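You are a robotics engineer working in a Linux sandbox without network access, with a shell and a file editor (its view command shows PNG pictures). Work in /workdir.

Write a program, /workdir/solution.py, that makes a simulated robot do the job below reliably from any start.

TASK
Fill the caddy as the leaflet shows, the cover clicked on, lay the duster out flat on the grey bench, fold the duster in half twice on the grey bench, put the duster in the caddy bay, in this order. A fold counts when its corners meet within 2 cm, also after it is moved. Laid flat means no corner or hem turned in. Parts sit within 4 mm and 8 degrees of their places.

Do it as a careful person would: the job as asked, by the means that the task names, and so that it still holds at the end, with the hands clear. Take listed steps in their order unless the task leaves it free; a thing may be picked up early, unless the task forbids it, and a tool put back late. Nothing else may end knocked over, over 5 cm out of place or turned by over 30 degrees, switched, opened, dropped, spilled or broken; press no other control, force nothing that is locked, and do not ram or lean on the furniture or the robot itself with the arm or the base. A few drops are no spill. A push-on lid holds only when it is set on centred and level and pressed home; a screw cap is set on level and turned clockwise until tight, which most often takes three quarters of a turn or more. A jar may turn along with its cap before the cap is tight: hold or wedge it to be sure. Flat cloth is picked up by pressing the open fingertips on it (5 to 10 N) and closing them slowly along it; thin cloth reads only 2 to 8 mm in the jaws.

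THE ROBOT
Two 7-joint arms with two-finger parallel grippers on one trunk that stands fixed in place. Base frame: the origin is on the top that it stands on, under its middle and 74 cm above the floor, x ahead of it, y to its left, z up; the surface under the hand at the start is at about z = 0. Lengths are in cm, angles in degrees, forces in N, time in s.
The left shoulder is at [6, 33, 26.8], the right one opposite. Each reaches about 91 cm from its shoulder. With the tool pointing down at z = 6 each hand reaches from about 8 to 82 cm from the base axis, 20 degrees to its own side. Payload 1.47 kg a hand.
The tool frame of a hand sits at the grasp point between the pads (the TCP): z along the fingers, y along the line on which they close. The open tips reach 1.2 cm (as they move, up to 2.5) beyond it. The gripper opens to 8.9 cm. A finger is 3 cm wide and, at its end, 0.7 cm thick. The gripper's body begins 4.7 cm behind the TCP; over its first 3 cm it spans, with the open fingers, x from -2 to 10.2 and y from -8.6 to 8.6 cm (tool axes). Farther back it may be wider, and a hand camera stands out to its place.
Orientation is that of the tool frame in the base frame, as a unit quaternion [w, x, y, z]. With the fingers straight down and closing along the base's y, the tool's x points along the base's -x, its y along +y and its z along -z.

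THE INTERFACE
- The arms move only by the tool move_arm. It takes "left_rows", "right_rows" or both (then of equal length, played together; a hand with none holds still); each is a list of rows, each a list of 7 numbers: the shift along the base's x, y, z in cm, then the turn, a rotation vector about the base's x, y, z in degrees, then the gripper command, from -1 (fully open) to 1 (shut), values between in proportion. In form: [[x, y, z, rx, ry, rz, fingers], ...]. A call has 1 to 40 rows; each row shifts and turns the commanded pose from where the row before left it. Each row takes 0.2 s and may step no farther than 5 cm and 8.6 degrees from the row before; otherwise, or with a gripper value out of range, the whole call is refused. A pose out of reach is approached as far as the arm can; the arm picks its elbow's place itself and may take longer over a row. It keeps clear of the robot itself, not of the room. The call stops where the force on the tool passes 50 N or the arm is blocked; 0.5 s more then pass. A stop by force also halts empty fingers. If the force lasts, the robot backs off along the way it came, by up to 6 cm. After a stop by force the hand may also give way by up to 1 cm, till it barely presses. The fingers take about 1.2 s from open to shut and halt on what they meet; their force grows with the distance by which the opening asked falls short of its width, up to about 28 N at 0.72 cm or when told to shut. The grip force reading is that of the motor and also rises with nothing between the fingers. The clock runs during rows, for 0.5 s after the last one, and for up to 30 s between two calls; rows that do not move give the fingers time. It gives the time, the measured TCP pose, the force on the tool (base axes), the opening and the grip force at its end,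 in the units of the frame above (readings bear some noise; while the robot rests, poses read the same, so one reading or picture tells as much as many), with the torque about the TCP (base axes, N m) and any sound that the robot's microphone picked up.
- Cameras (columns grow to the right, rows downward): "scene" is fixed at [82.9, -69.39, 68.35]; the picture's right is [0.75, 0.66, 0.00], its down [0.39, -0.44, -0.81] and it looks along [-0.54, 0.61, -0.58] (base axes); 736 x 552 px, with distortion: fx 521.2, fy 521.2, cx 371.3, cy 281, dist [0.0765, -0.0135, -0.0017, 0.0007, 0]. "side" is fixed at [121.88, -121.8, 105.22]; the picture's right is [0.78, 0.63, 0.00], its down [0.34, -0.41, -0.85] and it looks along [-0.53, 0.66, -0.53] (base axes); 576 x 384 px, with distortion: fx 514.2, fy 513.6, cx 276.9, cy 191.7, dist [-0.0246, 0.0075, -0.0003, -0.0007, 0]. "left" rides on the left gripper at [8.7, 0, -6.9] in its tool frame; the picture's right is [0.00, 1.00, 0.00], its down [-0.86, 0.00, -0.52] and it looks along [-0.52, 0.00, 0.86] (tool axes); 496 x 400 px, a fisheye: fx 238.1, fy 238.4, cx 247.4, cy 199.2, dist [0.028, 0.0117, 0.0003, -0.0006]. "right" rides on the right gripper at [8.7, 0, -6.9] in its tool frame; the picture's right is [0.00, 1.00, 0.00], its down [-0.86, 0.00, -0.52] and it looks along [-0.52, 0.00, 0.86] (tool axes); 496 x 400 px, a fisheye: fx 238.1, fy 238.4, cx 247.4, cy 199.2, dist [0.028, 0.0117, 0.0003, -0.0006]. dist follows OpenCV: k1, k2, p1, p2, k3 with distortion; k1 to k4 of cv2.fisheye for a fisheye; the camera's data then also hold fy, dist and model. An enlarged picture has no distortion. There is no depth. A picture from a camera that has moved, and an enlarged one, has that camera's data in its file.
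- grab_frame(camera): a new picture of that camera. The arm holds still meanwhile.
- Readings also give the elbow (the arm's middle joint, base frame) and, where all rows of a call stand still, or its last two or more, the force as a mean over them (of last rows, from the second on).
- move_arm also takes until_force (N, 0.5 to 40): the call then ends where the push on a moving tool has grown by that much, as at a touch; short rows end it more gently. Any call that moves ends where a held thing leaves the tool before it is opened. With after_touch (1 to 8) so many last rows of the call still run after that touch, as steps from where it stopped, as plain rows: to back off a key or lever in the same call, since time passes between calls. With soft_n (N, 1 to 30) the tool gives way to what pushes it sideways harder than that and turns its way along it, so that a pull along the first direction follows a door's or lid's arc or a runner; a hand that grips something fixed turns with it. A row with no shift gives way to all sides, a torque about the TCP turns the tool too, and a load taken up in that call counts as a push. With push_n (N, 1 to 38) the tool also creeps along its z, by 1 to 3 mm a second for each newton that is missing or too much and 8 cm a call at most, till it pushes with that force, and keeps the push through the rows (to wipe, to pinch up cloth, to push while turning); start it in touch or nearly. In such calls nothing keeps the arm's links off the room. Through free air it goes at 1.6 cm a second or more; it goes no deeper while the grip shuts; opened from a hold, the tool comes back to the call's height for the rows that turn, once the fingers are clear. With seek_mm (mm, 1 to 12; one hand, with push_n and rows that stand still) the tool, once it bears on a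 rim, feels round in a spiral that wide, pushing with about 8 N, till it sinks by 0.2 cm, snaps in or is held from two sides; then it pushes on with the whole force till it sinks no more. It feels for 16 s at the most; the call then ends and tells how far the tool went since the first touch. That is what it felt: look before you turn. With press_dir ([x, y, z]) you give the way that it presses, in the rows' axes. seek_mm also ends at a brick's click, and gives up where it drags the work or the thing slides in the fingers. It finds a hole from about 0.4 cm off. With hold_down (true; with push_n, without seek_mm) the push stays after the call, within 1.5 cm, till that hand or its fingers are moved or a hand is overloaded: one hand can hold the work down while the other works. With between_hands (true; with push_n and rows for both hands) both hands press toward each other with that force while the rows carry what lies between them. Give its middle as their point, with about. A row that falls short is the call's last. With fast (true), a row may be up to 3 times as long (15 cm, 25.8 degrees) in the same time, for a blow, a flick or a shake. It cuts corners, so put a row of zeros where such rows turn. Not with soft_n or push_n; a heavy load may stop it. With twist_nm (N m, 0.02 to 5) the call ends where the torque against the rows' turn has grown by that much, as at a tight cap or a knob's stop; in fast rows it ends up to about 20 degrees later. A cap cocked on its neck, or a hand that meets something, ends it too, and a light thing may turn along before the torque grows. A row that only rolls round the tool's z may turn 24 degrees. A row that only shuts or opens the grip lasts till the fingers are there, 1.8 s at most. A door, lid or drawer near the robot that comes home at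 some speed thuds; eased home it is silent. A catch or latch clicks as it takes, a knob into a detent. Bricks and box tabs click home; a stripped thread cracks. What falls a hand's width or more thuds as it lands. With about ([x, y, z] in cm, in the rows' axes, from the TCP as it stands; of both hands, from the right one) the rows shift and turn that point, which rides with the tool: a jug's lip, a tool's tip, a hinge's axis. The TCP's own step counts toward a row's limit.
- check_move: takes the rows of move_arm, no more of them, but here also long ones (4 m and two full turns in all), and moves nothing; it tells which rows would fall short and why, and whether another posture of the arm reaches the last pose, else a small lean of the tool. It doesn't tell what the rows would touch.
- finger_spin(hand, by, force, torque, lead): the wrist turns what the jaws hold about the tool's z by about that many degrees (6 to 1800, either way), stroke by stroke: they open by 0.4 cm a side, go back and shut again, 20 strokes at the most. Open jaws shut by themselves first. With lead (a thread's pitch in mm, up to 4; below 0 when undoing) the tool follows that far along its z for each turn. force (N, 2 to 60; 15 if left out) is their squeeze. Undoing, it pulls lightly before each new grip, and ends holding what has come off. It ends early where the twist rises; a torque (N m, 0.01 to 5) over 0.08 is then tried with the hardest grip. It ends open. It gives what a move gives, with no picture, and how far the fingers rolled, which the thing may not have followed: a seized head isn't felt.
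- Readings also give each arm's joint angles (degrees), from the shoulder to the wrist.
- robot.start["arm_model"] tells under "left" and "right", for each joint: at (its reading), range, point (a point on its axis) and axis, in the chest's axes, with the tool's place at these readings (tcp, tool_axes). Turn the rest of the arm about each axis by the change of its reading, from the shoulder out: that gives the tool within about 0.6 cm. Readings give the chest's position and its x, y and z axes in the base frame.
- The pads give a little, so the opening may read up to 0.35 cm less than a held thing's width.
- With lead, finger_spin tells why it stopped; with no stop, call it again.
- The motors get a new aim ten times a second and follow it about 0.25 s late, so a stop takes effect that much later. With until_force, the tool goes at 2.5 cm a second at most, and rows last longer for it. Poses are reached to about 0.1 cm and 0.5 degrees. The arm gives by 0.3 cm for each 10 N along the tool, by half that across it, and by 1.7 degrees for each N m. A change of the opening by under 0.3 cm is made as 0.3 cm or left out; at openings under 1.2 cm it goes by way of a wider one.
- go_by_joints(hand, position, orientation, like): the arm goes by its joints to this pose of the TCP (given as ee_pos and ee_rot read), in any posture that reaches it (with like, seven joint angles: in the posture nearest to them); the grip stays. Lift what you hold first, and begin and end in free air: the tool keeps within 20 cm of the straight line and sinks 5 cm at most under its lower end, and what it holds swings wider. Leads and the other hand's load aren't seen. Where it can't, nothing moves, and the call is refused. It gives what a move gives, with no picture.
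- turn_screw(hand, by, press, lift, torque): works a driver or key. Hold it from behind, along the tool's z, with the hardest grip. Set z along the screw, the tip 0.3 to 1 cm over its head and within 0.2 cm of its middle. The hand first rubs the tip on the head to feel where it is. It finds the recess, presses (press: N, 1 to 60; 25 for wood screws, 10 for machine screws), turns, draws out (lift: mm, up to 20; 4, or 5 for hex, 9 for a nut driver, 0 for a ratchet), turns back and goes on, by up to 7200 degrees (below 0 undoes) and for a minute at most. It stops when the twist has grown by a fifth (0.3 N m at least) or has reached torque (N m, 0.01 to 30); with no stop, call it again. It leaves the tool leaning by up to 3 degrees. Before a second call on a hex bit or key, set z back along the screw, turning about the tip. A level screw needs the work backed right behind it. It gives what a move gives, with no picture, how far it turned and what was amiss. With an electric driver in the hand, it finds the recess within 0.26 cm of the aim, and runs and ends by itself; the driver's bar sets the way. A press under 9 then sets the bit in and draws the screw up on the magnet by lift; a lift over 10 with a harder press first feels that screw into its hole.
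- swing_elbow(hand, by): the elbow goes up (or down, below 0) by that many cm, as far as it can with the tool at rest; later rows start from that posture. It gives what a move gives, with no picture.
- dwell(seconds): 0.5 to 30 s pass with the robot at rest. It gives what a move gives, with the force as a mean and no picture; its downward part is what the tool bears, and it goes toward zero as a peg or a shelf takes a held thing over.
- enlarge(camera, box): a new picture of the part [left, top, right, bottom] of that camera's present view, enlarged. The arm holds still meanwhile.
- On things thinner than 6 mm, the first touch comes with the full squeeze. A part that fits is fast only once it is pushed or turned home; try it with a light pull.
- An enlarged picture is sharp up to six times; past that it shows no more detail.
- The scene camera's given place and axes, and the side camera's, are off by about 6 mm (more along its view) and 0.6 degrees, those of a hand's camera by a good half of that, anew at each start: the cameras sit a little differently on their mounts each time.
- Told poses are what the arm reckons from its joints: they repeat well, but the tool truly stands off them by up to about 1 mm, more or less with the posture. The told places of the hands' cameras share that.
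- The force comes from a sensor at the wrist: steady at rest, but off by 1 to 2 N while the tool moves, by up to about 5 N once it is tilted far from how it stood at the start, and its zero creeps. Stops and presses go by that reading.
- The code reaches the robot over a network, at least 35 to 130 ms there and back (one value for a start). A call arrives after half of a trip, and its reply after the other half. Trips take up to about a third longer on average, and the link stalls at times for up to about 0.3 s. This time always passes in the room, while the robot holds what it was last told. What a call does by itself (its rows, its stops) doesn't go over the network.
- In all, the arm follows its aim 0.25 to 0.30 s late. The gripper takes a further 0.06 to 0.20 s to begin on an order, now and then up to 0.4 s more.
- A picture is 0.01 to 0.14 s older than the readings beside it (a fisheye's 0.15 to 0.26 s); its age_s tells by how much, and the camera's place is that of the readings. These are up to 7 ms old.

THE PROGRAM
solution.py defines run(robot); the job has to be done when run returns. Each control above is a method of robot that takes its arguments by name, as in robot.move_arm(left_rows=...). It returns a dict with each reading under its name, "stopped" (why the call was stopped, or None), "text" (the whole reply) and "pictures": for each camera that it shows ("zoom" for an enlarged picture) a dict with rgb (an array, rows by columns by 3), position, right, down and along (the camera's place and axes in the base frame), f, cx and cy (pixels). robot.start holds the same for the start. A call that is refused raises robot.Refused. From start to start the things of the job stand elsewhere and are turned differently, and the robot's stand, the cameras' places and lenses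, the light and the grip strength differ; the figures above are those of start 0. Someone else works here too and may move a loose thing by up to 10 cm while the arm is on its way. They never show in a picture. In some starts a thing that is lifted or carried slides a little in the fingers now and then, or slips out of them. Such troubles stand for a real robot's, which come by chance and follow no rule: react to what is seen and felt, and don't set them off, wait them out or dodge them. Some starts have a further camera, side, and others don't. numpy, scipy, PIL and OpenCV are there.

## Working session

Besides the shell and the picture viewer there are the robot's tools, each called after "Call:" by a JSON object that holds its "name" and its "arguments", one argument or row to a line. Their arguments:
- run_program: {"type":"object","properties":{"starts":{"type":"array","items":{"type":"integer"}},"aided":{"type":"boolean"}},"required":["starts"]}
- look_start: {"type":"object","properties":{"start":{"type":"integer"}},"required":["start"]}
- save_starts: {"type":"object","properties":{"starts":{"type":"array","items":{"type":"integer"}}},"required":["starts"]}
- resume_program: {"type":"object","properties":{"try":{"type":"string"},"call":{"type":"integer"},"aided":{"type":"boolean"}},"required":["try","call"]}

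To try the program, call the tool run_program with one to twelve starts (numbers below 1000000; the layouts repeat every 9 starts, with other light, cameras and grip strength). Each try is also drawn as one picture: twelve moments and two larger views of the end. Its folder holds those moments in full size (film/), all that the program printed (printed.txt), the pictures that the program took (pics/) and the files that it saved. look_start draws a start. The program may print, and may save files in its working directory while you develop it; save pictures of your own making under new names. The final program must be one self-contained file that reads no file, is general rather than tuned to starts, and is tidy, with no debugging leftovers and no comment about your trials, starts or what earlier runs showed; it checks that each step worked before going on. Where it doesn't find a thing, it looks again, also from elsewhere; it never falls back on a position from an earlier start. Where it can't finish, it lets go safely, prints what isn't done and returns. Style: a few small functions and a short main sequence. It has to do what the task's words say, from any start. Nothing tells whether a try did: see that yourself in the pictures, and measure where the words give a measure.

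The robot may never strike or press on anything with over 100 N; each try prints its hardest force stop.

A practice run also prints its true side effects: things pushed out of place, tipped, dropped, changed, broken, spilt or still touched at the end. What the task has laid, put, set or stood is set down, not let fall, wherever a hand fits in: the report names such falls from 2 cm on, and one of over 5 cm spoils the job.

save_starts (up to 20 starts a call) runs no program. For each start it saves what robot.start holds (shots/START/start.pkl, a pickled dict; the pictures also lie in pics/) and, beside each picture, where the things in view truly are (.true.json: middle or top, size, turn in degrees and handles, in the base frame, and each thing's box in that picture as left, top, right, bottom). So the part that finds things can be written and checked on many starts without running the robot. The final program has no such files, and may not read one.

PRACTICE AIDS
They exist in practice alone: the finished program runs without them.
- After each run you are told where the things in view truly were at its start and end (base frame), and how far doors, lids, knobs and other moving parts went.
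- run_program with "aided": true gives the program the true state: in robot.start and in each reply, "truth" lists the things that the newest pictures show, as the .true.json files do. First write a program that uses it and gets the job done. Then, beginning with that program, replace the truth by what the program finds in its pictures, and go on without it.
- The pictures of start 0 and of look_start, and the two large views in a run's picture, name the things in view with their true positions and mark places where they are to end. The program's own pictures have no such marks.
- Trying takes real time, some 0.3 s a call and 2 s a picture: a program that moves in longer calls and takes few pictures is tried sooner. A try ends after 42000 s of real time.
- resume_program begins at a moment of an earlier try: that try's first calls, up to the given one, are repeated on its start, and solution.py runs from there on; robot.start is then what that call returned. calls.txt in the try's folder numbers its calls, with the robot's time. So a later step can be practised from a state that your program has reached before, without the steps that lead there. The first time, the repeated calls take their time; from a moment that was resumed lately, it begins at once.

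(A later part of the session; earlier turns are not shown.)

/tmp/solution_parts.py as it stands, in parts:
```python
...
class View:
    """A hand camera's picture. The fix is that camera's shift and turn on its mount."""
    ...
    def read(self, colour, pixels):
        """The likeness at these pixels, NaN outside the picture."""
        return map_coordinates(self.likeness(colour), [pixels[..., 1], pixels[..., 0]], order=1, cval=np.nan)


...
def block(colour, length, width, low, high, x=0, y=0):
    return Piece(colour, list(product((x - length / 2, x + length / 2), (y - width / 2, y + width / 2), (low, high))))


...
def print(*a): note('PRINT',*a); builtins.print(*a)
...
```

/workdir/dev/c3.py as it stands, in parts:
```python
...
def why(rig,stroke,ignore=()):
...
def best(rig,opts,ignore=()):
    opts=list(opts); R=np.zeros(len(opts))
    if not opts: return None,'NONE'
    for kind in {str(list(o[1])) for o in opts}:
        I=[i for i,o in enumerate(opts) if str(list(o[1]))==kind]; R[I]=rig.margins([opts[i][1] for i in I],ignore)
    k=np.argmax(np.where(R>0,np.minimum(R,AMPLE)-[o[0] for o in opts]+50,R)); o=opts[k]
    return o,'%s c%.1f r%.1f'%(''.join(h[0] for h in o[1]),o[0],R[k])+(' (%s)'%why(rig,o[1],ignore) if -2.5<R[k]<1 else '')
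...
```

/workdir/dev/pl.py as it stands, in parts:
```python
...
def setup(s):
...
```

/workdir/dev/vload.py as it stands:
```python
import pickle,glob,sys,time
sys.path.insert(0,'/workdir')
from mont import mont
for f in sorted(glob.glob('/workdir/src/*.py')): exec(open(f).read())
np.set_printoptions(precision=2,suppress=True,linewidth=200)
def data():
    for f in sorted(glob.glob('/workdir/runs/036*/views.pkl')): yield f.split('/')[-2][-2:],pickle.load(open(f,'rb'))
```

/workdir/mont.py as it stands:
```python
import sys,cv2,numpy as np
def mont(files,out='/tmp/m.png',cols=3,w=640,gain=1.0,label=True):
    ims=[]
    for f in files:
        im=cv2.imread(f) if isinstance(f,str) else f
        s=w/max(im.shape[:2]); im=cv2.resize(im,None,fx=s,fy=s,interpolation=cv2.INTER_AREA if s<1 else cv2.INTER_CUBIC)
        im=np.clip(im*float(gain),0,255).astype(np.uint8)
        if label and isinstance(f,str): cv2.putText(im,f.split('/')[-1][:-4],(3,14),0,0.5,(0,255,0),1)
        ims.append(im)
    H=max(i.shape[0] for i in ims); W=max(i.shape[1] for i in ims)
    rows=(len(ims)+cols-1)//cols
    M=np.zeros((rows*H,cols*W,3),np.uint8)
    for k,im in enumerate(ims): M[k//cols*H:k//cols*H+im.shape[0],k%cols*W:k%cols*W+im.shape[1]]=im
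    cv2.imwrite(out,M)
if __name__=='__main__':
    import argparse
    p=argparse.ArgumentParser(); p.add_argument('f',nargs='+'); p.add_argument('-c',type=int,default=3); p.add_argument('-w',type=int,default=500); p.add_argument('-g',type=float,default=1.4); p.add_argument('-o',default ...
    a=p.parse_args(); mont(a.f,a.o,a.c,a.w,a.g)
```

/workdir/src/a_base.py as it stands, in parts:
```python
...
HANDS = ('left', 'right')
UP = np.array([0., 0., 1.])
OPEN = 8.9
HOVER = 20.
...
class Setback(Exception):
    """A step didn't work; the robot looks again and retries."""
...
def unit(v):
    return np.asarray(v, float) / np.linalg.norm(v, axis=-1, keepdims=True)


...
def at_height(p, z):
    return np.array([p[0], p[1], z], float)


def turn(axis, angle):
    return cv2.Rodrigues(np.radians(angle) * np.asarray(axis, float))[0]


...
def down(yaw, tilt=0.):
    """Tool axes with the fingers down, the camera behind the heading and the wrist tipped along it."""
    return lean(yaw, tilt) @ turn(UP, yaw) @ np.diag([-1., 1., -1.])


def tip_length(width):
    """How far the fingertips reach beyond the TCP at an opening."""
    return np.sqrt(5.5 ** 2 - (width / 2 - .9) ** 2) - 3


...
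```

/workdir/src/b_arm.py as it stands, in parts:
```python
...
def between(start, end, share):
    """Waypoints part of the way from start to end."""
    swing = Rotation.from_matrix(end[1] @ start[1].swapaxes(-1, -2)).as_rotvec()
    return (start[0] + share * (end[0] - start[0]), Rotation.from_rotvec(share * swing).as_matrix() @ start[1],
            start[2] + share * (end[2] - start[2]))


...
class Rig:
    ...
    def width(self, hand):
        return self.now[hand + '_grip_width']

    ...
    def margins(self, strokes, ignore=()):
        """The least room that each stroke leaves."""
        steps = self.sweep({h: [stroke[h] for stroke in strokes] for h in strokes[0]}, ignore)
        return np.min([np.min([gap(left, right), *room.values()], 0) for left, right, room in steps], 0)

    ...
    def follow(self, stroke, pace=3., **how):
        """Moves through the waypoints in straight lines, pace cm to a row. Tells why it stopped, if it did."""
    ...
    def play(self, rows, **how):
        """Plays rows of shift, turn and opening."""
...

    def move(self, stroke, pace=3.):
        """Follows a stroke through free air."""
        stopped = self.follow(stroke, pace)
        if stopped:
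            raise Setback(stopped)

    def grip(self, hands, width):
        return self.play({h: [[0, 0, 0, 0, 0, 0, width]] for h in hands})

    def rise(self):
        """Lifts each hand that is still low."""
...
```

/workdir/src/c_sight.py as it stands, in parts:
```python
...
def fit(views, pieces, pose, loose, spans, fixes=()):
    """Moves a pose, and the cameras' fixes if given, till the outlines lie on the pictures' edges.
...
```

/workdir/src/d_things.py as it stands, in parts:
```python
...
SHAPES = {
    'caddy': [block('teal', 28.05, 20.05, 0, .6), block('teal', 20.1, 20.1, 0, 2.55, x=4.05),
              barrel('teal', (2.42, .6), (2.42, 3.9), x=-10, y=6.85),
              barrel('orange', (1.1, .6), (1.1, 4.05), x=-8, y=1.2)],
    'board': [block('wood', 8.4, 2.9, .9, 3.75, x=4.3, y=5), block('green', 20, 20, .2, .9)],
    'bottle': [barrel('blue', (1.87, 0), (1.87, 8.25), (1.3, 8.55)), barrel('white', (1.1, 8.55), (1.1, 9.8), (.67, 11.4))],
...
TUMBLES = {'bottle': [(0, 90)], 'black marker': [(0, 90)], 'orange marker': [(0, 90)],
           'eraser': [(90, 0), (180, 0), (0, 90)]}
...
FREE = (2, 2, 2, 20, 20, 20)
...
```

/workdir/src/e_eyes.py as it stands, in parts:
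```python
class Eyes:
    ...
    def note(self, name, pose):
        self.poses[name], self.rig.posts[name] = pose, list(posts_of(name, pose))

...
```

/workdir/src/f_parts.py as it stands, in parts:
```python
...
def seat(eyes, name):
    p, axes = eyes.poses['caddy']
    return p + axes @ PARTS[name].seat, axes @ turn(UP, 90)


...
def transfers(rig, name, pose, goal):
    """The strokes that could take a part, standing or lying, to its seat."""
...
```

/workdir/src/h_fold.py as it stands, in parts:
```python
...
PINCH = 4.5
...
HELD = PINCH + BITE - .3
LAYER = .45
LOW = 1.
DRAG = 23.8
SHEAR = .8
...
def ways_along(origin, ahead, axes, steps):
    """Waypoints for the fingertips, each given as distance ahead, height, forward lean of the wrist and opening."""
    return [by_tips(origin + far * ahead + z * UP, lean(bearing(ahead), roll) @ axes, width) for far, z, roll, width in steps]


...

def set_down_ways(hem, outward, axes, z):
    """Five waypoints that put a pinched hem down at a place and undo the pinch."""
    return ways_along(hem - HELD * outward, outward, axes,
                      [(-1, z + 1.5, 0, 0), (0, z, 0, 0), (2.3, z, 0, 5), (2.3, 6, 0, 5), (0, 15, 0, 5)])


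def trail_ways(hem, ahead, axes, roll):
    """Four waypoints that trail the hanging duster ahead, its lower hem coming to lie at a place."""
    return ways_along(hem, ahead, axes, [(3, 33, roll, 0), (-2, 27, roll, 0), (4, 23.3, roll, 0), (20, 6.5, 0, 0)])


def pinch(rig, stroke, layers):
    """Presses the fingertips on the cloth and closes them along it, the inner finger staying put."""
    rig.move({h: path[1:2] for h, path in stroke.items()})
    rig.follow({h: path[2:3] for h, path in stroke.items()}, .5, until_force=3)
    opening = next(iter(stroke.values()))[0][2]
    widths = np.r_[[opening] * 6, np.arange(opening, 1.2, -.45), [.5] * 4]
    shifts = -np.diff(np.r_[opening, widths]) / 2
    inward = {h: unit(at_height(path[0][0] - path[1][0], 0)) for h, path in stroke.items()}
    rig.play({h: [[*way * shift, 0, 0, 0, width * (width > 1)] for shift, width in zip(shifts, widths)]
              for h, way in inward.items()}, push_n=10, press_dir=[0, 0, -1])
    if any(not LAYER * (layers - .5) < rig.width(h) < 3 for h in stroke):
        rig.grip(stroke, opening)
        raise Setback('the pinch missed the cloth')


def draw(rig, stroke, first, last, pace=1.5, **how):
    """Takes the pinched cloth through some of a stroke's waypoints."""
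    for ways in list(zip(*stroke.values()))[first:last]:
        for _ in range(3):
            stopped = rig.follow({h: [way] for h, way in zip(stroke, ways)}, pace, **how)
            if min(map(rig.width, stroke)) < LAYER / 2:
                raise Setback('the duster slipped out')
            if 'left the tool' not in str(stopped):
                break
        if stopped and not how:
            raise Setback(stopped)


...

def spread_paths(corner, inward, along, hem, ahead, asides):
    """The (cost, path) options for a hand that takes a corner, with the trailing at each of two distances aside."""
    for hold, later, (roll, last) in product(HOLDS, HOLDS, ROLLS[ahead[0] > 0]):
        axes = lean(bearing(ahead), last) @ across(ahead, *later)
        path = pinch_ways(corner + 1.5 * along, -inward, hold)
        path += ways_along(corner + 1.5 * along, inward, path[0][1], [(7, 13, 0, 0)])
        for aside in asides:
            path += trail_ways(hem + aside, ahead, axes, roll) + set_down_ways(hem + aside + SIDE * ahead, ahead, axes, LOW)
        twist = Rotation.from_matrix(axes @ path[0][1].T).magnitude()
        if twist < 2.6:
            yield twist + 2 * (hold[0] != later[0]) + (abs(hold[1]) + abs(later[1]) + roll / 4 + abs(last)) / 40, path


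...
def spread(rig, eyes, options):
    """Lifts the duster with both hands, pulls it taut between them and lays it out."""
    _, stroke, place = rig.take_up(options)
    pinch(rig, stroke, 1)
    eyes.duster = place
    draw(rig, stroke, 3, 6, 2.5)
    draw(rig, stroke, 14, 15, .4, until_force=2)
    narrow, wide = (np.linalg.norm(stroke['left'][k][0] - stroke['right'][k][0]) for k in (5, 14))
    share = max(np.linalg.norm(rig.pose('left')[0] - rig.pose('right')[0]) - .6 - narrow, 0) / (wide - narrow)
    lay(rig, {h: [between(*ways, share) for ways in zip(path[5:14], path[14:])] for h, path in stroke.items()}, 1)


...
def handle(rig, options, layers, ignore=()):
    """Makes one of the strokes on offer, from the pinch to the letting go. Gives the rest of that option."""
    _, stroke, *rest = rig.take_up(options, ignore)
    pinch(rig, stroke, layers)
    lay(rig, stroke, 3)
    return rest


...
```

```bash
cd /workdir && python3 - <<'E'
import re
s=open('src/h_fold.py').read()
old=s[s.index('def set_down_ways'):s.index('def trail_ways')]
s=s.replace(old,'''def set_down_ways(hem, outward, axes, z):
    """Eight waypoints that put a pinched hem down at a place, undo the pinch and stroke its pleat out."""
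    return ways_along(hem - HELD * outward, outward, axes,
                      [(-1, z + 1.5, 0, 0), (0, z, 0, 0), (2.3, z, 0, 5), (2.3, 5, 0, 5),
                       (-3.2, 5, 0, 1.3), (-3.2, .2, 0, 1.3), (0, .5, 0, 7.7), (0, 15, 0, 7.7)])


''')
old=s[s.index('def pinch(rig'):s.index('def draw(')]
s=s.replace(old,'''def part(stroke, first, last=None):
    return {hand: path[first:last] for hand, path in stroke.items()}


def rub(rig, stroke, force):
    """Presses the fingertips on the cloth at a waypoint, and opens or shuts them along it for the next one.

    The hand shifts meanwhile, so that the inner finger stays put.
    """
    rig.follow(part(stroke, 0, 1), .5, until_force=3)
    rows = {}
    for hand, ((here, _, first), (there, _, last), *_) in stroke.items():
        widths = np.r_[[first] * 7, np.arange(first, max(last, 1.2), np.copysign(.45, last - first))[1:], [max(last, .5)] * 4]
        way = unit(at_height(there - here, 0))
        rows[hand] = [[*way * abs(now - then) / 2 + (tip_length(now) - tip_length(then)) * UP, 0, 0, 0, now * (now > 1)]
                      for then, now in zip(widths, widths[1:])]
    rig.play(rows, push_n=force, press_dir=[0, 0, -1])


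def pinch(rig, stroke, layers):
    """Takes up so many layers of cloth by a stroke's first waypoints."""
    rig.move(part(stroke, 1, 2))
    rub(rig, part(stroke, 2), 10)
    if any(not LAYER * (layers - .5) < rig.width(hand) < 3 for hand in stroke):
        rig.grip(stroke, PINCH)
        raise Setback('the pinch missed the cloth')


''')
old=s[s.index('def draw('):s.index('def spread_paths')]
s=s.replace(old,'''def draw(rig, stroke, pace=1.5, **how):
    """Takes the pinched cloth through a stroke."""
    for ways in zip(*stroke.values()):
        for _ in range(3):
            stopped = rig.follow({hand: [way] for hand, way in zip(stroke, ways)}, pace, **how)
            if min(map(rig.width, stroke)) < LAYER / 2:
                raise Setback('the duster slipped out')
            if 'left the tool' not in str(stopped):
                break
        if stopped and not how:
            raise Setback(stopped)


def lay(rig, stroke):
    """Takes the cloth through a stroke whose last three waypoints let go of it."""
    draw(rig, part(stroke, 0, -3))
    rig.follow(part(stroke, -3, -2), .4)
    rig.move(part(stroke, -2), 2)


def lay_smooth(rig, stroke):
    """Takes the cloth through a stroke that ends with setting its hem down."""
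    lay(rig, part(stroke, 0, -3))
    rub(rig, part(stroke, -3), SMOOTH)
    rig.move(part(stroke, -1))


''')
s=s.replace('''    draw(rig, stroke, 3, 6, 2.5)
    draw(rig, stroke, 14, 15, .4, until_force=2)
''','''    draw(rig, part(stroke, 3, 6), 2.5)
    draw(rig, part(stroke, 17, 18), .4, until_force=2)
''').replace('for k in (5, 14))','for k in (5, 17))').replace(
"    lay(rig, {h: [between(*ways, share) for ways in zip(path[5:14], path[14:])] for h, path in stroke.items()}, 1)",
"    lay_smooth(rig, {h: [between(*ways, share) for ways in zip(path[6:17], path[18:])] for h, path in stroke.items()})")
s=s.replace("    lay(rig, stroke, 3)\n","    (lay_smooth if layers == 1 else lay)(rig, part(stroke, 3))\n").replace("LOW = 1.\n","LOW = 1.8\nSMOOTH = 4\n")
open('src/h_fold.py','w').write(s)

s=open('src/b_arm.py').read()
s=s.replace('''        """Follows a stroke through free air."""
        stopped = self.follow(stroke, pace)
        if stopped:
            raise Setback(stopped)
''','''        """Follows a stroke through free air."""
        for _ in range(3):
            stopped = self.follow(stroke, pace)
            if 'left the tool' not in str(stopped):
                break
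            stroke = {hand: path[-1:] for hand, path in stroke.items()}
        if stopped:
            raise Setback(stopped)
''')
open('src/b_arm.py','w').write(s)
E
grep -n -B8 -A3 "left the tool" runs/049_start66/log.txt | cut -c1-260
```

```text
71-[443 #217] BOX [[48.9,5.6],[32.1,27.0],[14.4,19.1],[25.0,-7.7]] stray 1.8
72-[443 #217] PAR 0.9
73-[443 #217] TIPS -0.6 c0:0.3 -0.1 c3:0.2 -0.6 c2:0.2 -0.5 c1:2.9
74-[443 #217] TRY c0:0.3 c3:0.2 87
75-[443 #217] chose 5.81 ['left', 'right'] room [1.55]
76-[474 #225]   move_arm {'until_force': 3} l [29.8  23.75  3.24] F[ 0.1 -0.6  2.9] w4.56 r [45.13  5.56  3.34] F[-0.8  0.2  0.1] w4.52 stopped in row 10 (left hand): the force on the tool changed
77-[476 #226]   move_arm {'push_n': 10, 'press_dir': [0, 0, -1]} l [28.91 22.    3.34] F[ 0.9  1.8 11.3] w1.24 r [43.87  4.69  2.79] F[1.  2.2 9.5] w0.48 
78-[487 #230]   move_arm {'until_force': 2} l [16.58 12.91 34.75] F[ 1.2 -1.8 -0.2] w1.04 r [30.94 -6.83 35.23] F[-1.9  1.6 -0.2] w0.44 stopped in row 6 (right hand): the force on the tool changed
79:[501 #237]   move_arm {} l [34.68 26.88  7.87] F[ 0.  -0.2  0.2] w4.88 r [49.57  8.03  8.39] F[-0.6 -0.1  0.1] w5.04 stopped in row 4 (left hand): the held thing left the tool; 
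80:[502 #237] PRINT Setback (folding and stowing the duster): stopped in row 4 (left hand): the held thing left the tool; the commanded pose is now the measured one
81-[533 #254] SEE open 0.78 top 3.6 [[52.1,7.9,0.3],[32.1,1.6,0.3],[17.0,24.1,0.3],[35.5,30.2,0.4]] d [19.5 21.  27.1 27.8 28.8 38.7]
82-[533 #254] BOX [[53.1,7.1],[35.0,29.1],[9.4,22.0],[31.3,-3.6]] stray 7.8
83-[533 #254] PAR 1.8
```

```bash
cd /workdir && python3 - <<'E'
s=open('src/b_arm.py').read()
old=s[s.index('    def move(self'):s.index('    def grip(self')]
s=s.replace(old,'''    def move(self, stroke, pace=3., least=-1, **how):
        """Follows a stroke to its end, or to a touch if asked. What the fingers hold is lost at an opening under least."""
        for ways in zip(*stroke.values()):
            for _ in range(3):
                stopped = self.follow({hand: [way] for hand, way in zip(stroke, ways)}, pace, **how)
                if min(map(self.width, stroke)) < least:
                    raise Setback('it slipped out of the fingers')
                if 'left the tool' not in str(stopped):
                    break
            if stopped and not how:
                raise Setback(stopped)

''')
open('src/b_arm.py','w').write(s)
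s=open('src/h_fold.py').read()
old=s[s.index('def draw('):s.index('def lay(')]
s=s.replace(old,'')
s=s.replace("draw(rig, part(stroke, 0, -3))","rig.move(part(stroke, 0, -3), 1.5, LAYER / 2)").replace("draw(rig, part(stroke, 3, 6), 2.5)","rig.move(part(stroke, 3, 6), 2.5, LAYER / 2)").replace("draw(rig, part(stroke, 17, 18), .4, until_force=2)","rig.move(part(stroke, 17, 18), .4, LAYER / 2, until_force=2)").replace("rig.follow(part(stroke, -3, -2), .4)","rig.move(part(stroke, -3, -2), .4)")
open('src/h_fold.py','w').write(s)
E
grep -n "no safe way" -B12 runs/048_start53/log.txt | cut -c1-200 | head -40; cat dev/c3.py | head -40
```

```text
141-[650 #324]   move_arm {'until_force': 4} l [36.38 37.2  12.71] F[-0.4 -0.2 -0.1] w1.35 stopped in row 30 (left hand): the force on the tool changed
142-[657 #325]   move_arm {'until_force': 6} l [36.4  37.17 12.68] F[-0.7 -0.3 -0.2] w1.35 stopped in row 2 (left hand): the force on the tool changed 
143-[658 #326]   move_arm {'push_n': 10, 'seek_mm': 5, 'press_dir': [0, 0, -1]} l [36.4  37.21  9.53] F[-0.4  0.   0.2] w1.35 stopped in row 3 (left hand): it sank and bears again, or is the left tool
144-[672 #334] fit 2 ['caddy'] [-0.1   0.04  0.  ] 0.66
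145-[672 #334] fit 2 ['orange marker'] [ 0.02 -0.16  0.09] 0.91
146-[672 #334] chose 5.34 ['left'] room [3.46]
147-[678 #337] fit 1 ['eraser'] [ 0.02 -0.12  0.  ] 0.75
148-[679 #339] fit 1 ['eraser'] [-0.3  -0.14  0.  ] 0.77
149-[679 #340]   move_arm {'until_force': 6} l [ 40.9  -13.42   4.91] F[-0.7  0.1 -0.2] w5.32 
150-[684 #341] PRINT Setback (placing the eraser): the eraser is not in the fingers
151-[708 #352] find eraser [ 35.11 -11.92   0.92] yaw -95 up 1.00 0.75
152-[714 #356] fit 2 ['caddy'] [0.01 0.04 0.  ] 0.56
153:[714 #356] PRINT Setback (placing the eraser): no safe way for the arms
154-[720 #360] find eraser None None 0.00
155-[732 #368] find eraser [ 35.38 -11.94   0.91] yaw 84 up 0.99 0.74
156-[744 #374] fit 2 ['caddy'] [ 0.04 -0.07  0.  ] 0.58
157:[744 #374] PRINT Setback (placing the eraser): no safe way for the arms
158-[755 #378] find eraser None None 0.00
159-[763 #383] find eraser [ 35.11 -11.92   0.91] yaw -94 up 1.00 0.76
160-[771 #388] fit 2 ['caddy'] [-0.05  0.03  0.  ] 0.55
161-[782 #392] find caddy [37.56 45.23  0.  ] yaw 90 up 1.00 0.68
162:[782 #392] PRINT Setback (placing the eraser): no safe way for the arms
163-[788 #396] find eraser None None 0.00
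164-[799 #401] find eraser [ 35.58 -11.82   1.08] yaw 86 up 0.98 0.62
165-[810 #405] fit 2 ['caddy'] [-0.01  0.05  0.  ] 0.67
166:[810 #405] PRINT Setback (placing the eraser): no safe way for the arms
167-[815 #409] find eraser None None 0.00
168-[826 #415] find eraser [ 35.53 -11.87   0.99] yaw -95 up 0.98 0.70
169-[838 #421] fit 2 ['caddy'] [-0.07  0.01  0.  ] 0.63
170:[838 #421] PRINT Setback (placing the eraser): no safe way for the arms
__name__='x'
exec(open('/workdir/dev/pl.py').read())
def why(rig,stroke,ignore=()):
    # per-constraint least margin and the waypoint where it binds
    out={}
    def put(k,v,i):
        v=float(np.min(v))
        if k not in out or v<out[k][0]: out[k]=(v,i)
    q={h:rig.posture(h,p[0]) for h,p in stroke.items()}
    balls={h:rig.arms[h].balls(rig.posture(h,rig.rest[h]),OPEN) for h in HANDS if h not in stroke}
    for k in range(len(next(iter(stroke.values())))):
        legs={h:tuple((w[0][None],w[1][None],w[2]) for w in (p[max(k-1,0)],p[k])) for h,p in stroke.items()}
        count=max(steps_needed(*l,5,20) for l in legs.values())
        for share in np.arange(1,count+1)/count:
            for h,leg in legs.items():
                a=rig.arms[h]; p,A,w=between(*leg,share); q[h],miss=a.reach(q[h],p,A); balls[h]=c,r=a.balls(q[h],w); Q=q[h]
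                tcp,_,pts,_=a.forward(Q); o,e=(tcp-a.shoulder)[:,:2],(pts[:,3]-a.shoulder)[:,:2]
                sl=np.minimum(Q-a.range[:,0],a.range[:,1]-Q)[0]
                put(h[0]+'j%d'%(sl.argmin()+1),(sl.min()-5)/4,k); put(h[0]+'str',(Q[:,3]-38)/8,k); put(h[0]+'wr',(abs(Q[:,5])-8)/4,k)
                put(h[0]+'beh',(13.5-np.linalg.norm(e,axis=1)*((o*e).sum(1)<0))/2,k); put(h[0]+'elz',(pts[:,3,2]-30)/2,k)
                put(h[0]+'miss',np.where(miss>.3,-miss,9),k); put(h[0]+'own',gap((c[:,:15],r[:15]),(c[:,-6:],r[-6:])),k)
                for n,g in {**rig.posts,'mast':MAST}.items():
                    if n not in ignore and g: put(h[0]+n[:4],post_gap(balls[h],g)-.3,k)
                put(h[0]+'low',2*((c[...,2]-r)[:,4:-3].min(1)-1),k)
            put('arms',gap(balls['left'],balls['right']),k)
    return ' '.join('%s %.1f@%d'%(k,*v) for k,v in sorted(out.items(),key=lambda x:x[1])[:3])
def best(rig,opts,ignore=()):
    opts=list(opts); R=np.zeros(len(opts))
    if not opts: return None,'NONE'
    for kind in {str(list(o[1])) for o in opts}:
        I=[i for i,o in enumerate(opts) if str(list(o[1]))==kind]; R[I]=rig.margins([opts[i][1] for i in I],ignore)
    k=np.argmax(np.where(R>0,np.minimum(R,AMPLE)-[o[0] for o in opts]+50,R)); o=opts[k]
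    return o,'%s c%.1f r%.1f'%(''.join(h[0] for h in o[1]),o[0],R[k])+(' (%s)'%why(rig,o[1],ignore) if -2.5<R[k]<1 else '')
def filled(s):
    rig,eyes,T=setup(s)
    for m in PARTS: eyes.note(m,seat(eyes,m))
    return rig,eyes,T
def square(c,n,a,b):
    e=np.cross(UP,n); return np.array([c+n*a/2-e*b/2,c+n*a/2+e*b/2,c-n*a/2+e*b/2,c-n*a/2-e*b/2])
```

```bash
cd /workdir && cat dev/pl.py; cat > /tmp/c12.py <<'E'
exec(open('/workdir/dev/c3.py').read())
import pickle
D=pickle.load(open('runs/048_start53/views.pkl','rb'))
rig,eyes,T=setup(8)
for n,p in D[-1]['poses'].items(): eyes.note(n,p)
pose=eyes.poses['eraser']; print(pose)
o=list(transfers(rig,'eraser',pose,seat(eyes,'eraser')))
ig=('eraser','caddy')
for h in HANDS:
  oo=[x for x in o if x[2]==h]; R=rig.margins([x[1] for x in oo if x[1][h][0][2]<6],ig)
  oo=[x for x in oo if x[1][h][0][2]<6]
  for k in np.argsort(-R)[:4]: print(h,'%.1f'%oo[k][0],why(rig,oo[k][1],ig))
print(rig.posts['board'])
E
python3 /tmp/c12.py
```

```text
exec(open('/workdir/dev/vload.py').read())
import json
TR={'bottle':'pump bottle','cover':'pump cover','black marker':'slim black marker','orange marker':'slim orange marker','eraser':'red eraser','caddy':'cleaning caddy','board':'small parts board'}
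def setup(s):
    st=pickle.load(open(f'/workdir/shots/{s}/start.pkl','rb'))
    class R: start=st
    rig=Rig(R); eyes=Eyes.__new__(Eyes); eyes.rig=rig; eyes.poses={}
    T={}
    for f in glob.glob(f'/workdir/shots/{s}/pics/*.true.json'):
        j=json.load(open(f)); j=j if isinstance(j,list) else j.get('things',j)
        T.update({x['name']:x for x in j})
    for k,n in TR.items(): t=T[n]; eyes.note(k,(at_height(t['centre'],t['foot_top_z'][0]),turn(UP,t['yaw'])))
    return rig,eyes,T
if __name__=='__main__':
  for s in (0,2,3):
    rig,eyes,T=setup(s); out=[]
    for n in PARTS:
        t0=time.time(); ig=(n,'caddy',PARTS[n].onto)
        try:
            c,st,h=rig.choose(transfers(rig,n,eyes.poses[n],seat(eyes,n)),ig); A=st[h][2][1]
            out.append(f"{n[:3]} {h[0]} z{st[h][4][0][2]-PARTS[n].grip:.0f} t{np.degrees(np.arccos(-A[2,2])):.0f} r{rig.margins([st],ig)[0]:.1f} {time.time()-t0:.1f}s |")
        except Setback: out.append(n+' NONE')
        eyes.note(n,seat(eyes,n))
    print(s,*out)
(array([ 35.53, -11.87,   0.99]), array([[-0.09,  0.97, -0.22],
       [-1.  , -0.09,  0.  ],
       [-0.02,  0.22,  0.98]]))
left 5.9 lboar -1.7@2 lwr 0.4@3 lblac 2.6@5
left 6.2 lboar -1.7@2 lwr 0.4@3 lblac 3.7@6
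left 5.6 lboar -1.7@2 lwr -1.2@2 lblac 4.0@6
left 5.3 lboar -1.7@2 lwr -1.2@2 lblac 2.8@5
right 6.0 rcove -2.1@7 rboar -1.7@2 relz -1.6@6
right 6.3 rcove -2.1@7 rstr -2.0@6 relz -1.7@6
right 6.0 rbott -2.2@6 rcove -2.2@6 rblac -2.1@7
right 6.3 rbott -2.2@6 rcove -2.2@6 rblac -2.1@7
[(np.float64(30.681256405887602), np.float64(-14.825643243430617), np.float64(1.450005495176942), np.float64(3.7536541518795334)), (np.float64(30.833747399745118), np.float64(-13.459126119777016), np.float64(1.450005495176942), np.float64(3.7536541518795334)), (np.float64(30.986238393602633), np.float64(-12.092608996123417), np.float64(1.450005495176942), np.float64(3.7536541518795334)), (np.float64(31.13872938746015), np.float64(-10.726091872469818), np.float64(1.450005495176942), np.float64(3.7536541518795334)), (np.float64(31.291220381317665), np.float64(-9.359574748816216), np.float64(1.450005495176942), np.float64(3.7536541518795334))]
```

```bash
cd /workdir && cat > /tmp/v4.py <<'E'
exec(open('/workdir/dev/vload.py').read())
import re
S=[block('red',6.9,3.55,float(sys.argv[1]),3.15)]
for f in sorted(glob.glob('runs/04[89]_*/views.pkl')):
    log=open(f[:-9]+'log.txt').read(); m=re.findall(r"#(\d+)\] fit 2 \['eraser'\]",log)
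    if not m: continue
    n=int(m[-1]); D=pickle.load(open(f,'rb')); i=max(k for k,v in enumerate(D) if v['n']<=n)
    V=[View(v['pic'],v['hand'],v['fix']) for v in D[i-1:i+1]]
    class E: poses=D[i+1]['poses']
    s=seat(E,'eraser'); (p,ax),sc=fit(V,S,s,FREE,[.6,.4,.25,.15])
    t=[t for t in D[i]['truth'] if t['name']=='red eraser'][0]
    print(f[14:16],p+ax@(0,0,1.6)-s[0]-(0,0,1.6),'ang %.1f'%np.degrees(Rotation.from_matrix(ax@s[1].T).magnitude()),'%.2f'%sc,'true',np.array(t['centre'])-s[0]-(0,0,1.6),t['tilt'])
E
python3 /tmp/v4.py 1.2
```

```text
50 [ 0.05 -0.31 -0.06] ang 8.0 0.84 true [-0.13 -0.22 -0.  ] 0
51 [-0.03 -0.16  0.11] ang 4.1 0.83 true [-0.02 -0.1  -0.02] 0
52 [-0.02 -0.19 -0.17] ang 9.3 0.87 true [-0.06 -0.08  0.01] 0
54 [ 0.09 -0.28  0.01] ang 9.2 0.87 true [ 0.2  -0.14 -0.  ] 0
55 [ 0.09 -0.25 -0.05] ang 10.4 0.87 true [ 0.12 -0.17 -0.01] 0
56 [-0.12 -0.19 -0.18] ang 11.8 0.89 true [-0.05 -0.    0.01] 0
57 [-0.11 -0.13 -0.14] ang 0.5 0.77 true [-0.16 -0.04  0.  ] 0
58 [ 0.07 -0.22 -0.09] ang 7.9 0.84 true [ 0.01 -0.21  0.  ] 0
59 [ 0.01 -0.25 -0.02] ang 12.0 0.88 true [-0.03 -0.12  0.  ] 0
62 [ 0.01 -0.08 -0.24] ang 1.8 0.90 true [0.05 0.   0.02] 0
65 [-0.12 -0.11 -0.08] ang 1.5 0.81 true [-0.11 -0.02 -0.  ] 0
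63 [ 0.06 -0.28 -0.11] ang 8.1 0.87 true [-0.   -0.12  0.  ] 0
64 [ 0.05 -0.13 -0.18] ang 2.3 0.78 true [ 0.03 -0.03 -0.  ] 0
66 [-0.12 -0.17 -0.19] ang 1.7 0.78 true [-0.22 -0.05 -0.  ] 0
67 [-0.05 -0.38 -0.03] ang 9.6 0.87 true [-0.08 -0.26 -0.01] 0
68 [-0.04 -0.11  0.28] ang 7.3 0.41 true [-0.05 -0.01  0.79] 90
69 [-0.05 -0.17 -0.2 ] ang 7.5 0.87 true [-0.07 -0.03 -0.  ] 0
70 [-0.13 -0.26  0.18] ang 2.6 0.82 true [-0.22 -0.06 -0.01] 0
72 [ 0.04 -0.3  -0.04] ang 11.2 0.85 true [ 0.01 -0.05  0.01] 0
73 [ 0.07 -0.34 -0.07] ang 9.9 0.87 true [ 0.03 -0.27 -0.01] 0
74 [-0.1  -0.11 -0.13] ang 3.0 0.78 true [-0.06 -0.09  0.  ] 0
```

```bash
cd /workdir && sed -i 's/s,FREE,/s,LEVEL,/' /tmp/v4.py && python3 /tmp/v4.py 1.2 | awk '{printf "%s | ", $0} NR%2==0{print ""}' | sed -E 's/true[^|]*//g'; cat > /tmp/v2.py <<'E'
exec(open('/workdir/dev/vload.py').read())
D=pickle.load(open(f'runs/049_start68/views.pkl','rb'))
ims=[v['pic']['rgb'][...,::-1].copy() for v in D if v['n'] in range(229,238) or v['n'] in range(262,270)]
mont(ims,cols=4,w=450)
print([ (v['n'],[t for t in v['truth'] if t['name']=='red eraser']) for v in D if v['n'] in (237,269)])
E
python3 /tmp/v2.py
```

```text
50 [ 0.05 -0.26 -0.07] ang 0.3 0.82 | 51 [-0.03 -0.12  0.11] ang 0.4 0.81 | 
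52 [-0.01 -0.13 -0.18] ang 0.2 0.85 | 54 [ 0.12 -0.2  -0.04] ang 0.1 0.86 | 
55 [ 0.08 -0.16 -0.09] ang 0.1 0.85 | 56 [-0.07 -0.13 -0.23] ang 0.2 0.87 | 
57 [-0.11 -0.13 -0.13] ang 0.2 0.77 | 58 [ 0.08 -0.16 -0.14] ang 0.2 0.85 | 
59 [ 0.02 -0.16 -0.05] ang 0.3 0.87 | 62 [ 0.02 -0.09 -0.26] ang 0.6 0.90 | 
65 [-0.11 -0.08 -0.06] ang 0.1 0.80 | 63 [ 0.07 -0.22 -0.14] ang 0.2 0.86 | 
64 [ 0.05 -0.12 -0.16] ang 0.1 0.78 | 66 [-0.12 -0.16 -0.2 ] ang 0.4 0.77 | 
67 [-0.05 -0.3  -0.02] ang 0.0 0.88 | 68 [-0.02  0.04  0.5 ] ang 2.9 0.39 | 
69 [-0.06 -0.11 -0.23] ang 0.3 0.85 | 70 [-0.12 -0.25  0.16] ang 0.3 0.82 | 
72 [ 0.03 -0.15 -0.16] ang 0.0 0.80 | 73 [ 0.08 -0.25 -0.08] ang 0.3 0.86 | 
74 [-0.09 -0.09 -0.11] ang 0.6 0.77 | [(237, [{'name': 'red eraser', 'centre': [43.2, 22.9, 3.4], 'size': [7.0, 3.6, 3.2], 'yaw': 32.0, 'tilt': 75, 'foot_top_z': [0.6, 6.1]}]), (269, [{'name': 'red eraser', 'centre': [43.6, 24.1, 3.0], 'size': [7.0, 3.6, 3.2], 'yaw': -1.0, 'tilt': 90, 'foot_top_z': [0.6, 5.4]}])]
```

View /tmp/m.png

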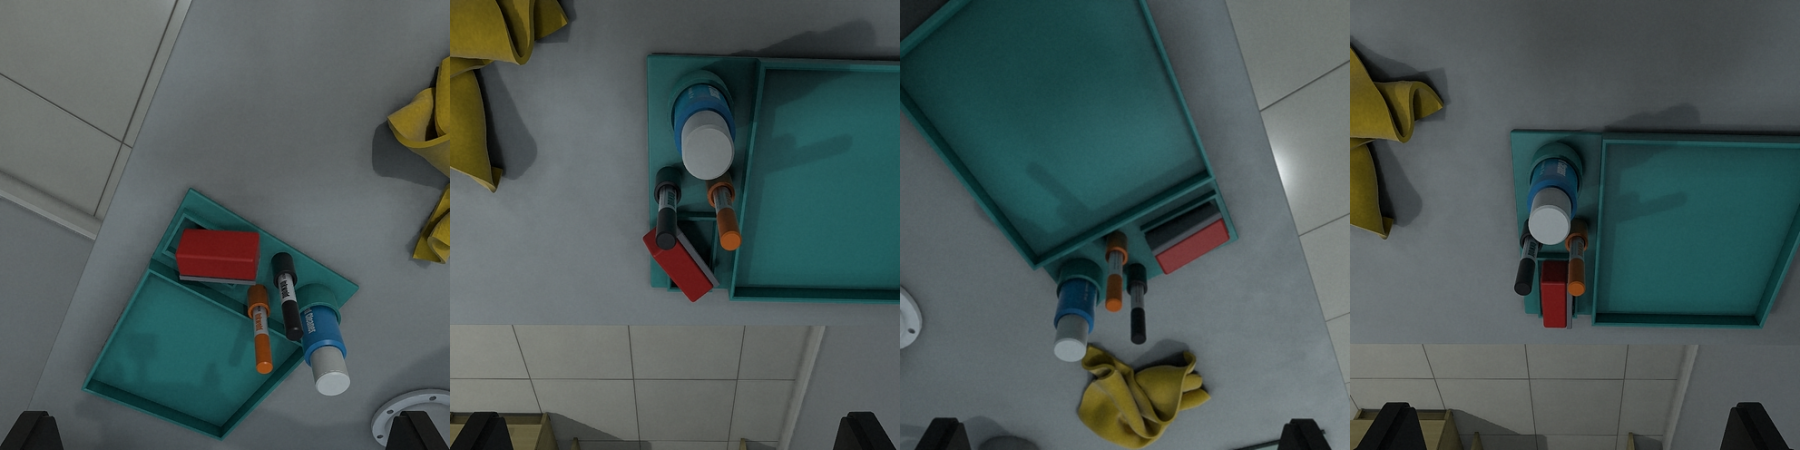

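```bash
cd /workdir && cp src/f_parts.py dev/f_parts_v1.py.txt && cat > src/f_parts.py <<'E'


# ---------------------------------------------------------------- filling the caddy

# In the leaflet's order: the grip's height on the upright part, how much of its foot the fingers leave free,
# its seat in the caddy, and what it goes onto.
Part = namedtuple('Part', 'grip foot seat onto')
PARTS = {'bottle': Part(7.1, .3, (-10, 6.9, .6), 'caddy'),
         'cover': Part(3.1, .3, (-10, 6.9, 9.15), 'bottle'),
         'black marker': Part(9, .1, (-12.35, 1.2, .6), 'caddy'),
         'orange marker': Part(9, .1, (-8, 1.2, .6), 'caddy'),
         'eraser': Part(1.9, 1.6, (-9.9, -5.6, .6), 'caddy')}
# What shows of a part in its seat.
SEATED = {**SHAPES, 'eraser': [block('red', 6.9, 3.55, 1.2, 3.15)]}
STILL = [0] * 7
GRIPPED = .8


def seat(eyes, name):
    p, axes = eyes.poses['caddy']
    return p + axes @ PARTS[name].seat, axes @ turn(UP, 90)


def depth_below(name, axes, point):
    """How far a part that is turned so reaches below one of its points."""
    return -min(((piece.points - point) @ axes[2]).min() for piece in SHAPES[name])


def passes(rig, name, way, aside, below):
    """Whether a part that reaches so far aside and below a way clears all that stands about."""
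    way = np.concatenate([np.linspace(*leg, 40) for leg in zip(way, way[1:])])
    posts = np.array([post for other, posts in rig.posts.items() if other != name for post in posts])
    apart = np.linalg.norm(way[:, None, :2] - posts[:, :2], axis=2) - posts[:, 2]
    return not ((apart < aside + .8) & (way[:, 2:] - below < posts[:, 3] + .5)).any()


def transfers(rig, name, pose, goal):
    """The strokes that could take a part, standing or lying, from a pose to a goal or to that turned about the vertical."""
    body, boxy = SHAPES[name][0], name == 'eraser'
    upright = min(pose[1][2, 2], goal[1][2, 2]) > .9
    grip = PARTS[name].grip * UP if upright else body.middle
    start, end = pose[0] + pose[1] @ grip, goal[0] + goal[1] @ grip
    drops = [depth_below(name, axes, grip) for _, axes in (pose, goal)]
    swept = np.hypot(*body.points[0, :2]) if upright else max(np.linalg.norm(grip), 4)
    for yaw, tilt, level in product(range(0, 360, 90 if boxy else 15), (-35, -20, 0, 20, 35) if upright else range(-180, 180, 15), (9, 15)):
        hold = down(yaw, tilt)
        first, last = pose[1] @ hold, goal[1] @ hold
        if max(first[2, 2], last[2, 2] - .15) > -.5 or abs(first[2, 1]) > (.35 if boxy or upright else .15) or abs(last[2, 1]) > .2:
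            continue
        width = round(np.ptp(body.points @ hold[:, 1]), 1)
        opening = min(width + 1.7, OPEN)
        short = max(0, *(tip_length(width) - (drop - PARTS[name].foot - 1.5 * abs(axes[2, 0])) / -axes[2, 2]
                         for axes, drop in zip((first, last), drops)))
        back = first[:, 2] / first[2, 2]
        lifted = start + 4 * UP
        high = lifted + max(level + max(drops) - lifted[2], 0) * back
        over = at_height(end, high[2])
        if not passes(rig, name, [high, over], swept, max(drops)) or not passes(rig, name, [lifted, high], swept * upright, drops[0]):
            continue
        pick = [(start + rise * back, first, opening) for rise in (max(HOVER - start[2] + short * first[2, 2], 9), 5.5, 0)]
        for hand, spin in product(HANDS, range(0, 360, 180 if boxy else 30)):
            axes = turn(UP, spin) @ last
            swing = Rotation.from_matrix(axes @ first.T).magnitude()
            path = pick + [(lifted, first, width), (high, first, width), (over, axes, width), (end, axes, width),
                           (end - 6 * axes[:, 2], axes, opening)]
            slant = 2 * np.arccos(-first[2, 2] - 1e-9) ** 2 + np.arccos(-last[2, 2] - 1e-9)
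            if swing < 3:
                yield slant + swing / 3 + level / 20 + width, {hand: [(p - short * axes[:, 2], axes, w) for p, axes, w in path]}, hand


def plan_transfer(rig, eyes, name):
    """The strokes that take a part to its seat or, where none will do, to a free place from where one will."""
    pose, goal, ignore = eyes.poses[name], seat(eyes, name), (name, 'caddy', PARTS[name].onto)

    def ways(*ends):
        options = list(transfers(rig, name, *ends))
        return options if rig.best(options, ignore) else []

    options = ways(pose, goal)
    if options:
        return options, True
    places = [p + axes @ place for (p, axes), place in ((eyes.poses['board'], (-4, -3, .9)), (eyes.poses['board'], (4, -5, .9)),
                                                        (eyes.poses['caddy'], (5, 0, .6)))]
    tumbles = TUMBLES[name] if 'marker' in name else [(0, 0), *TUMBLES.get(name, [])]
    for tumble, place, yaw in product(tumbles, places, (0, 90, 45, 135)):
        axes, body = turn(UP, yaw) @ turn((*tumble, 0), 1), SHAPES[name][0]
        rest = place + depth_below(name, axes, body.middle) * UP - axes @ body.middle, axes
        if passes(rig, name, [place, place], 4, -.5):
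            for option in ways(pose, rest):
                pass
    raise Setback(f'no safe way to take the {name}')
E
python3 - <<'E'
print("draft only")
E
```

```text
draft only
```

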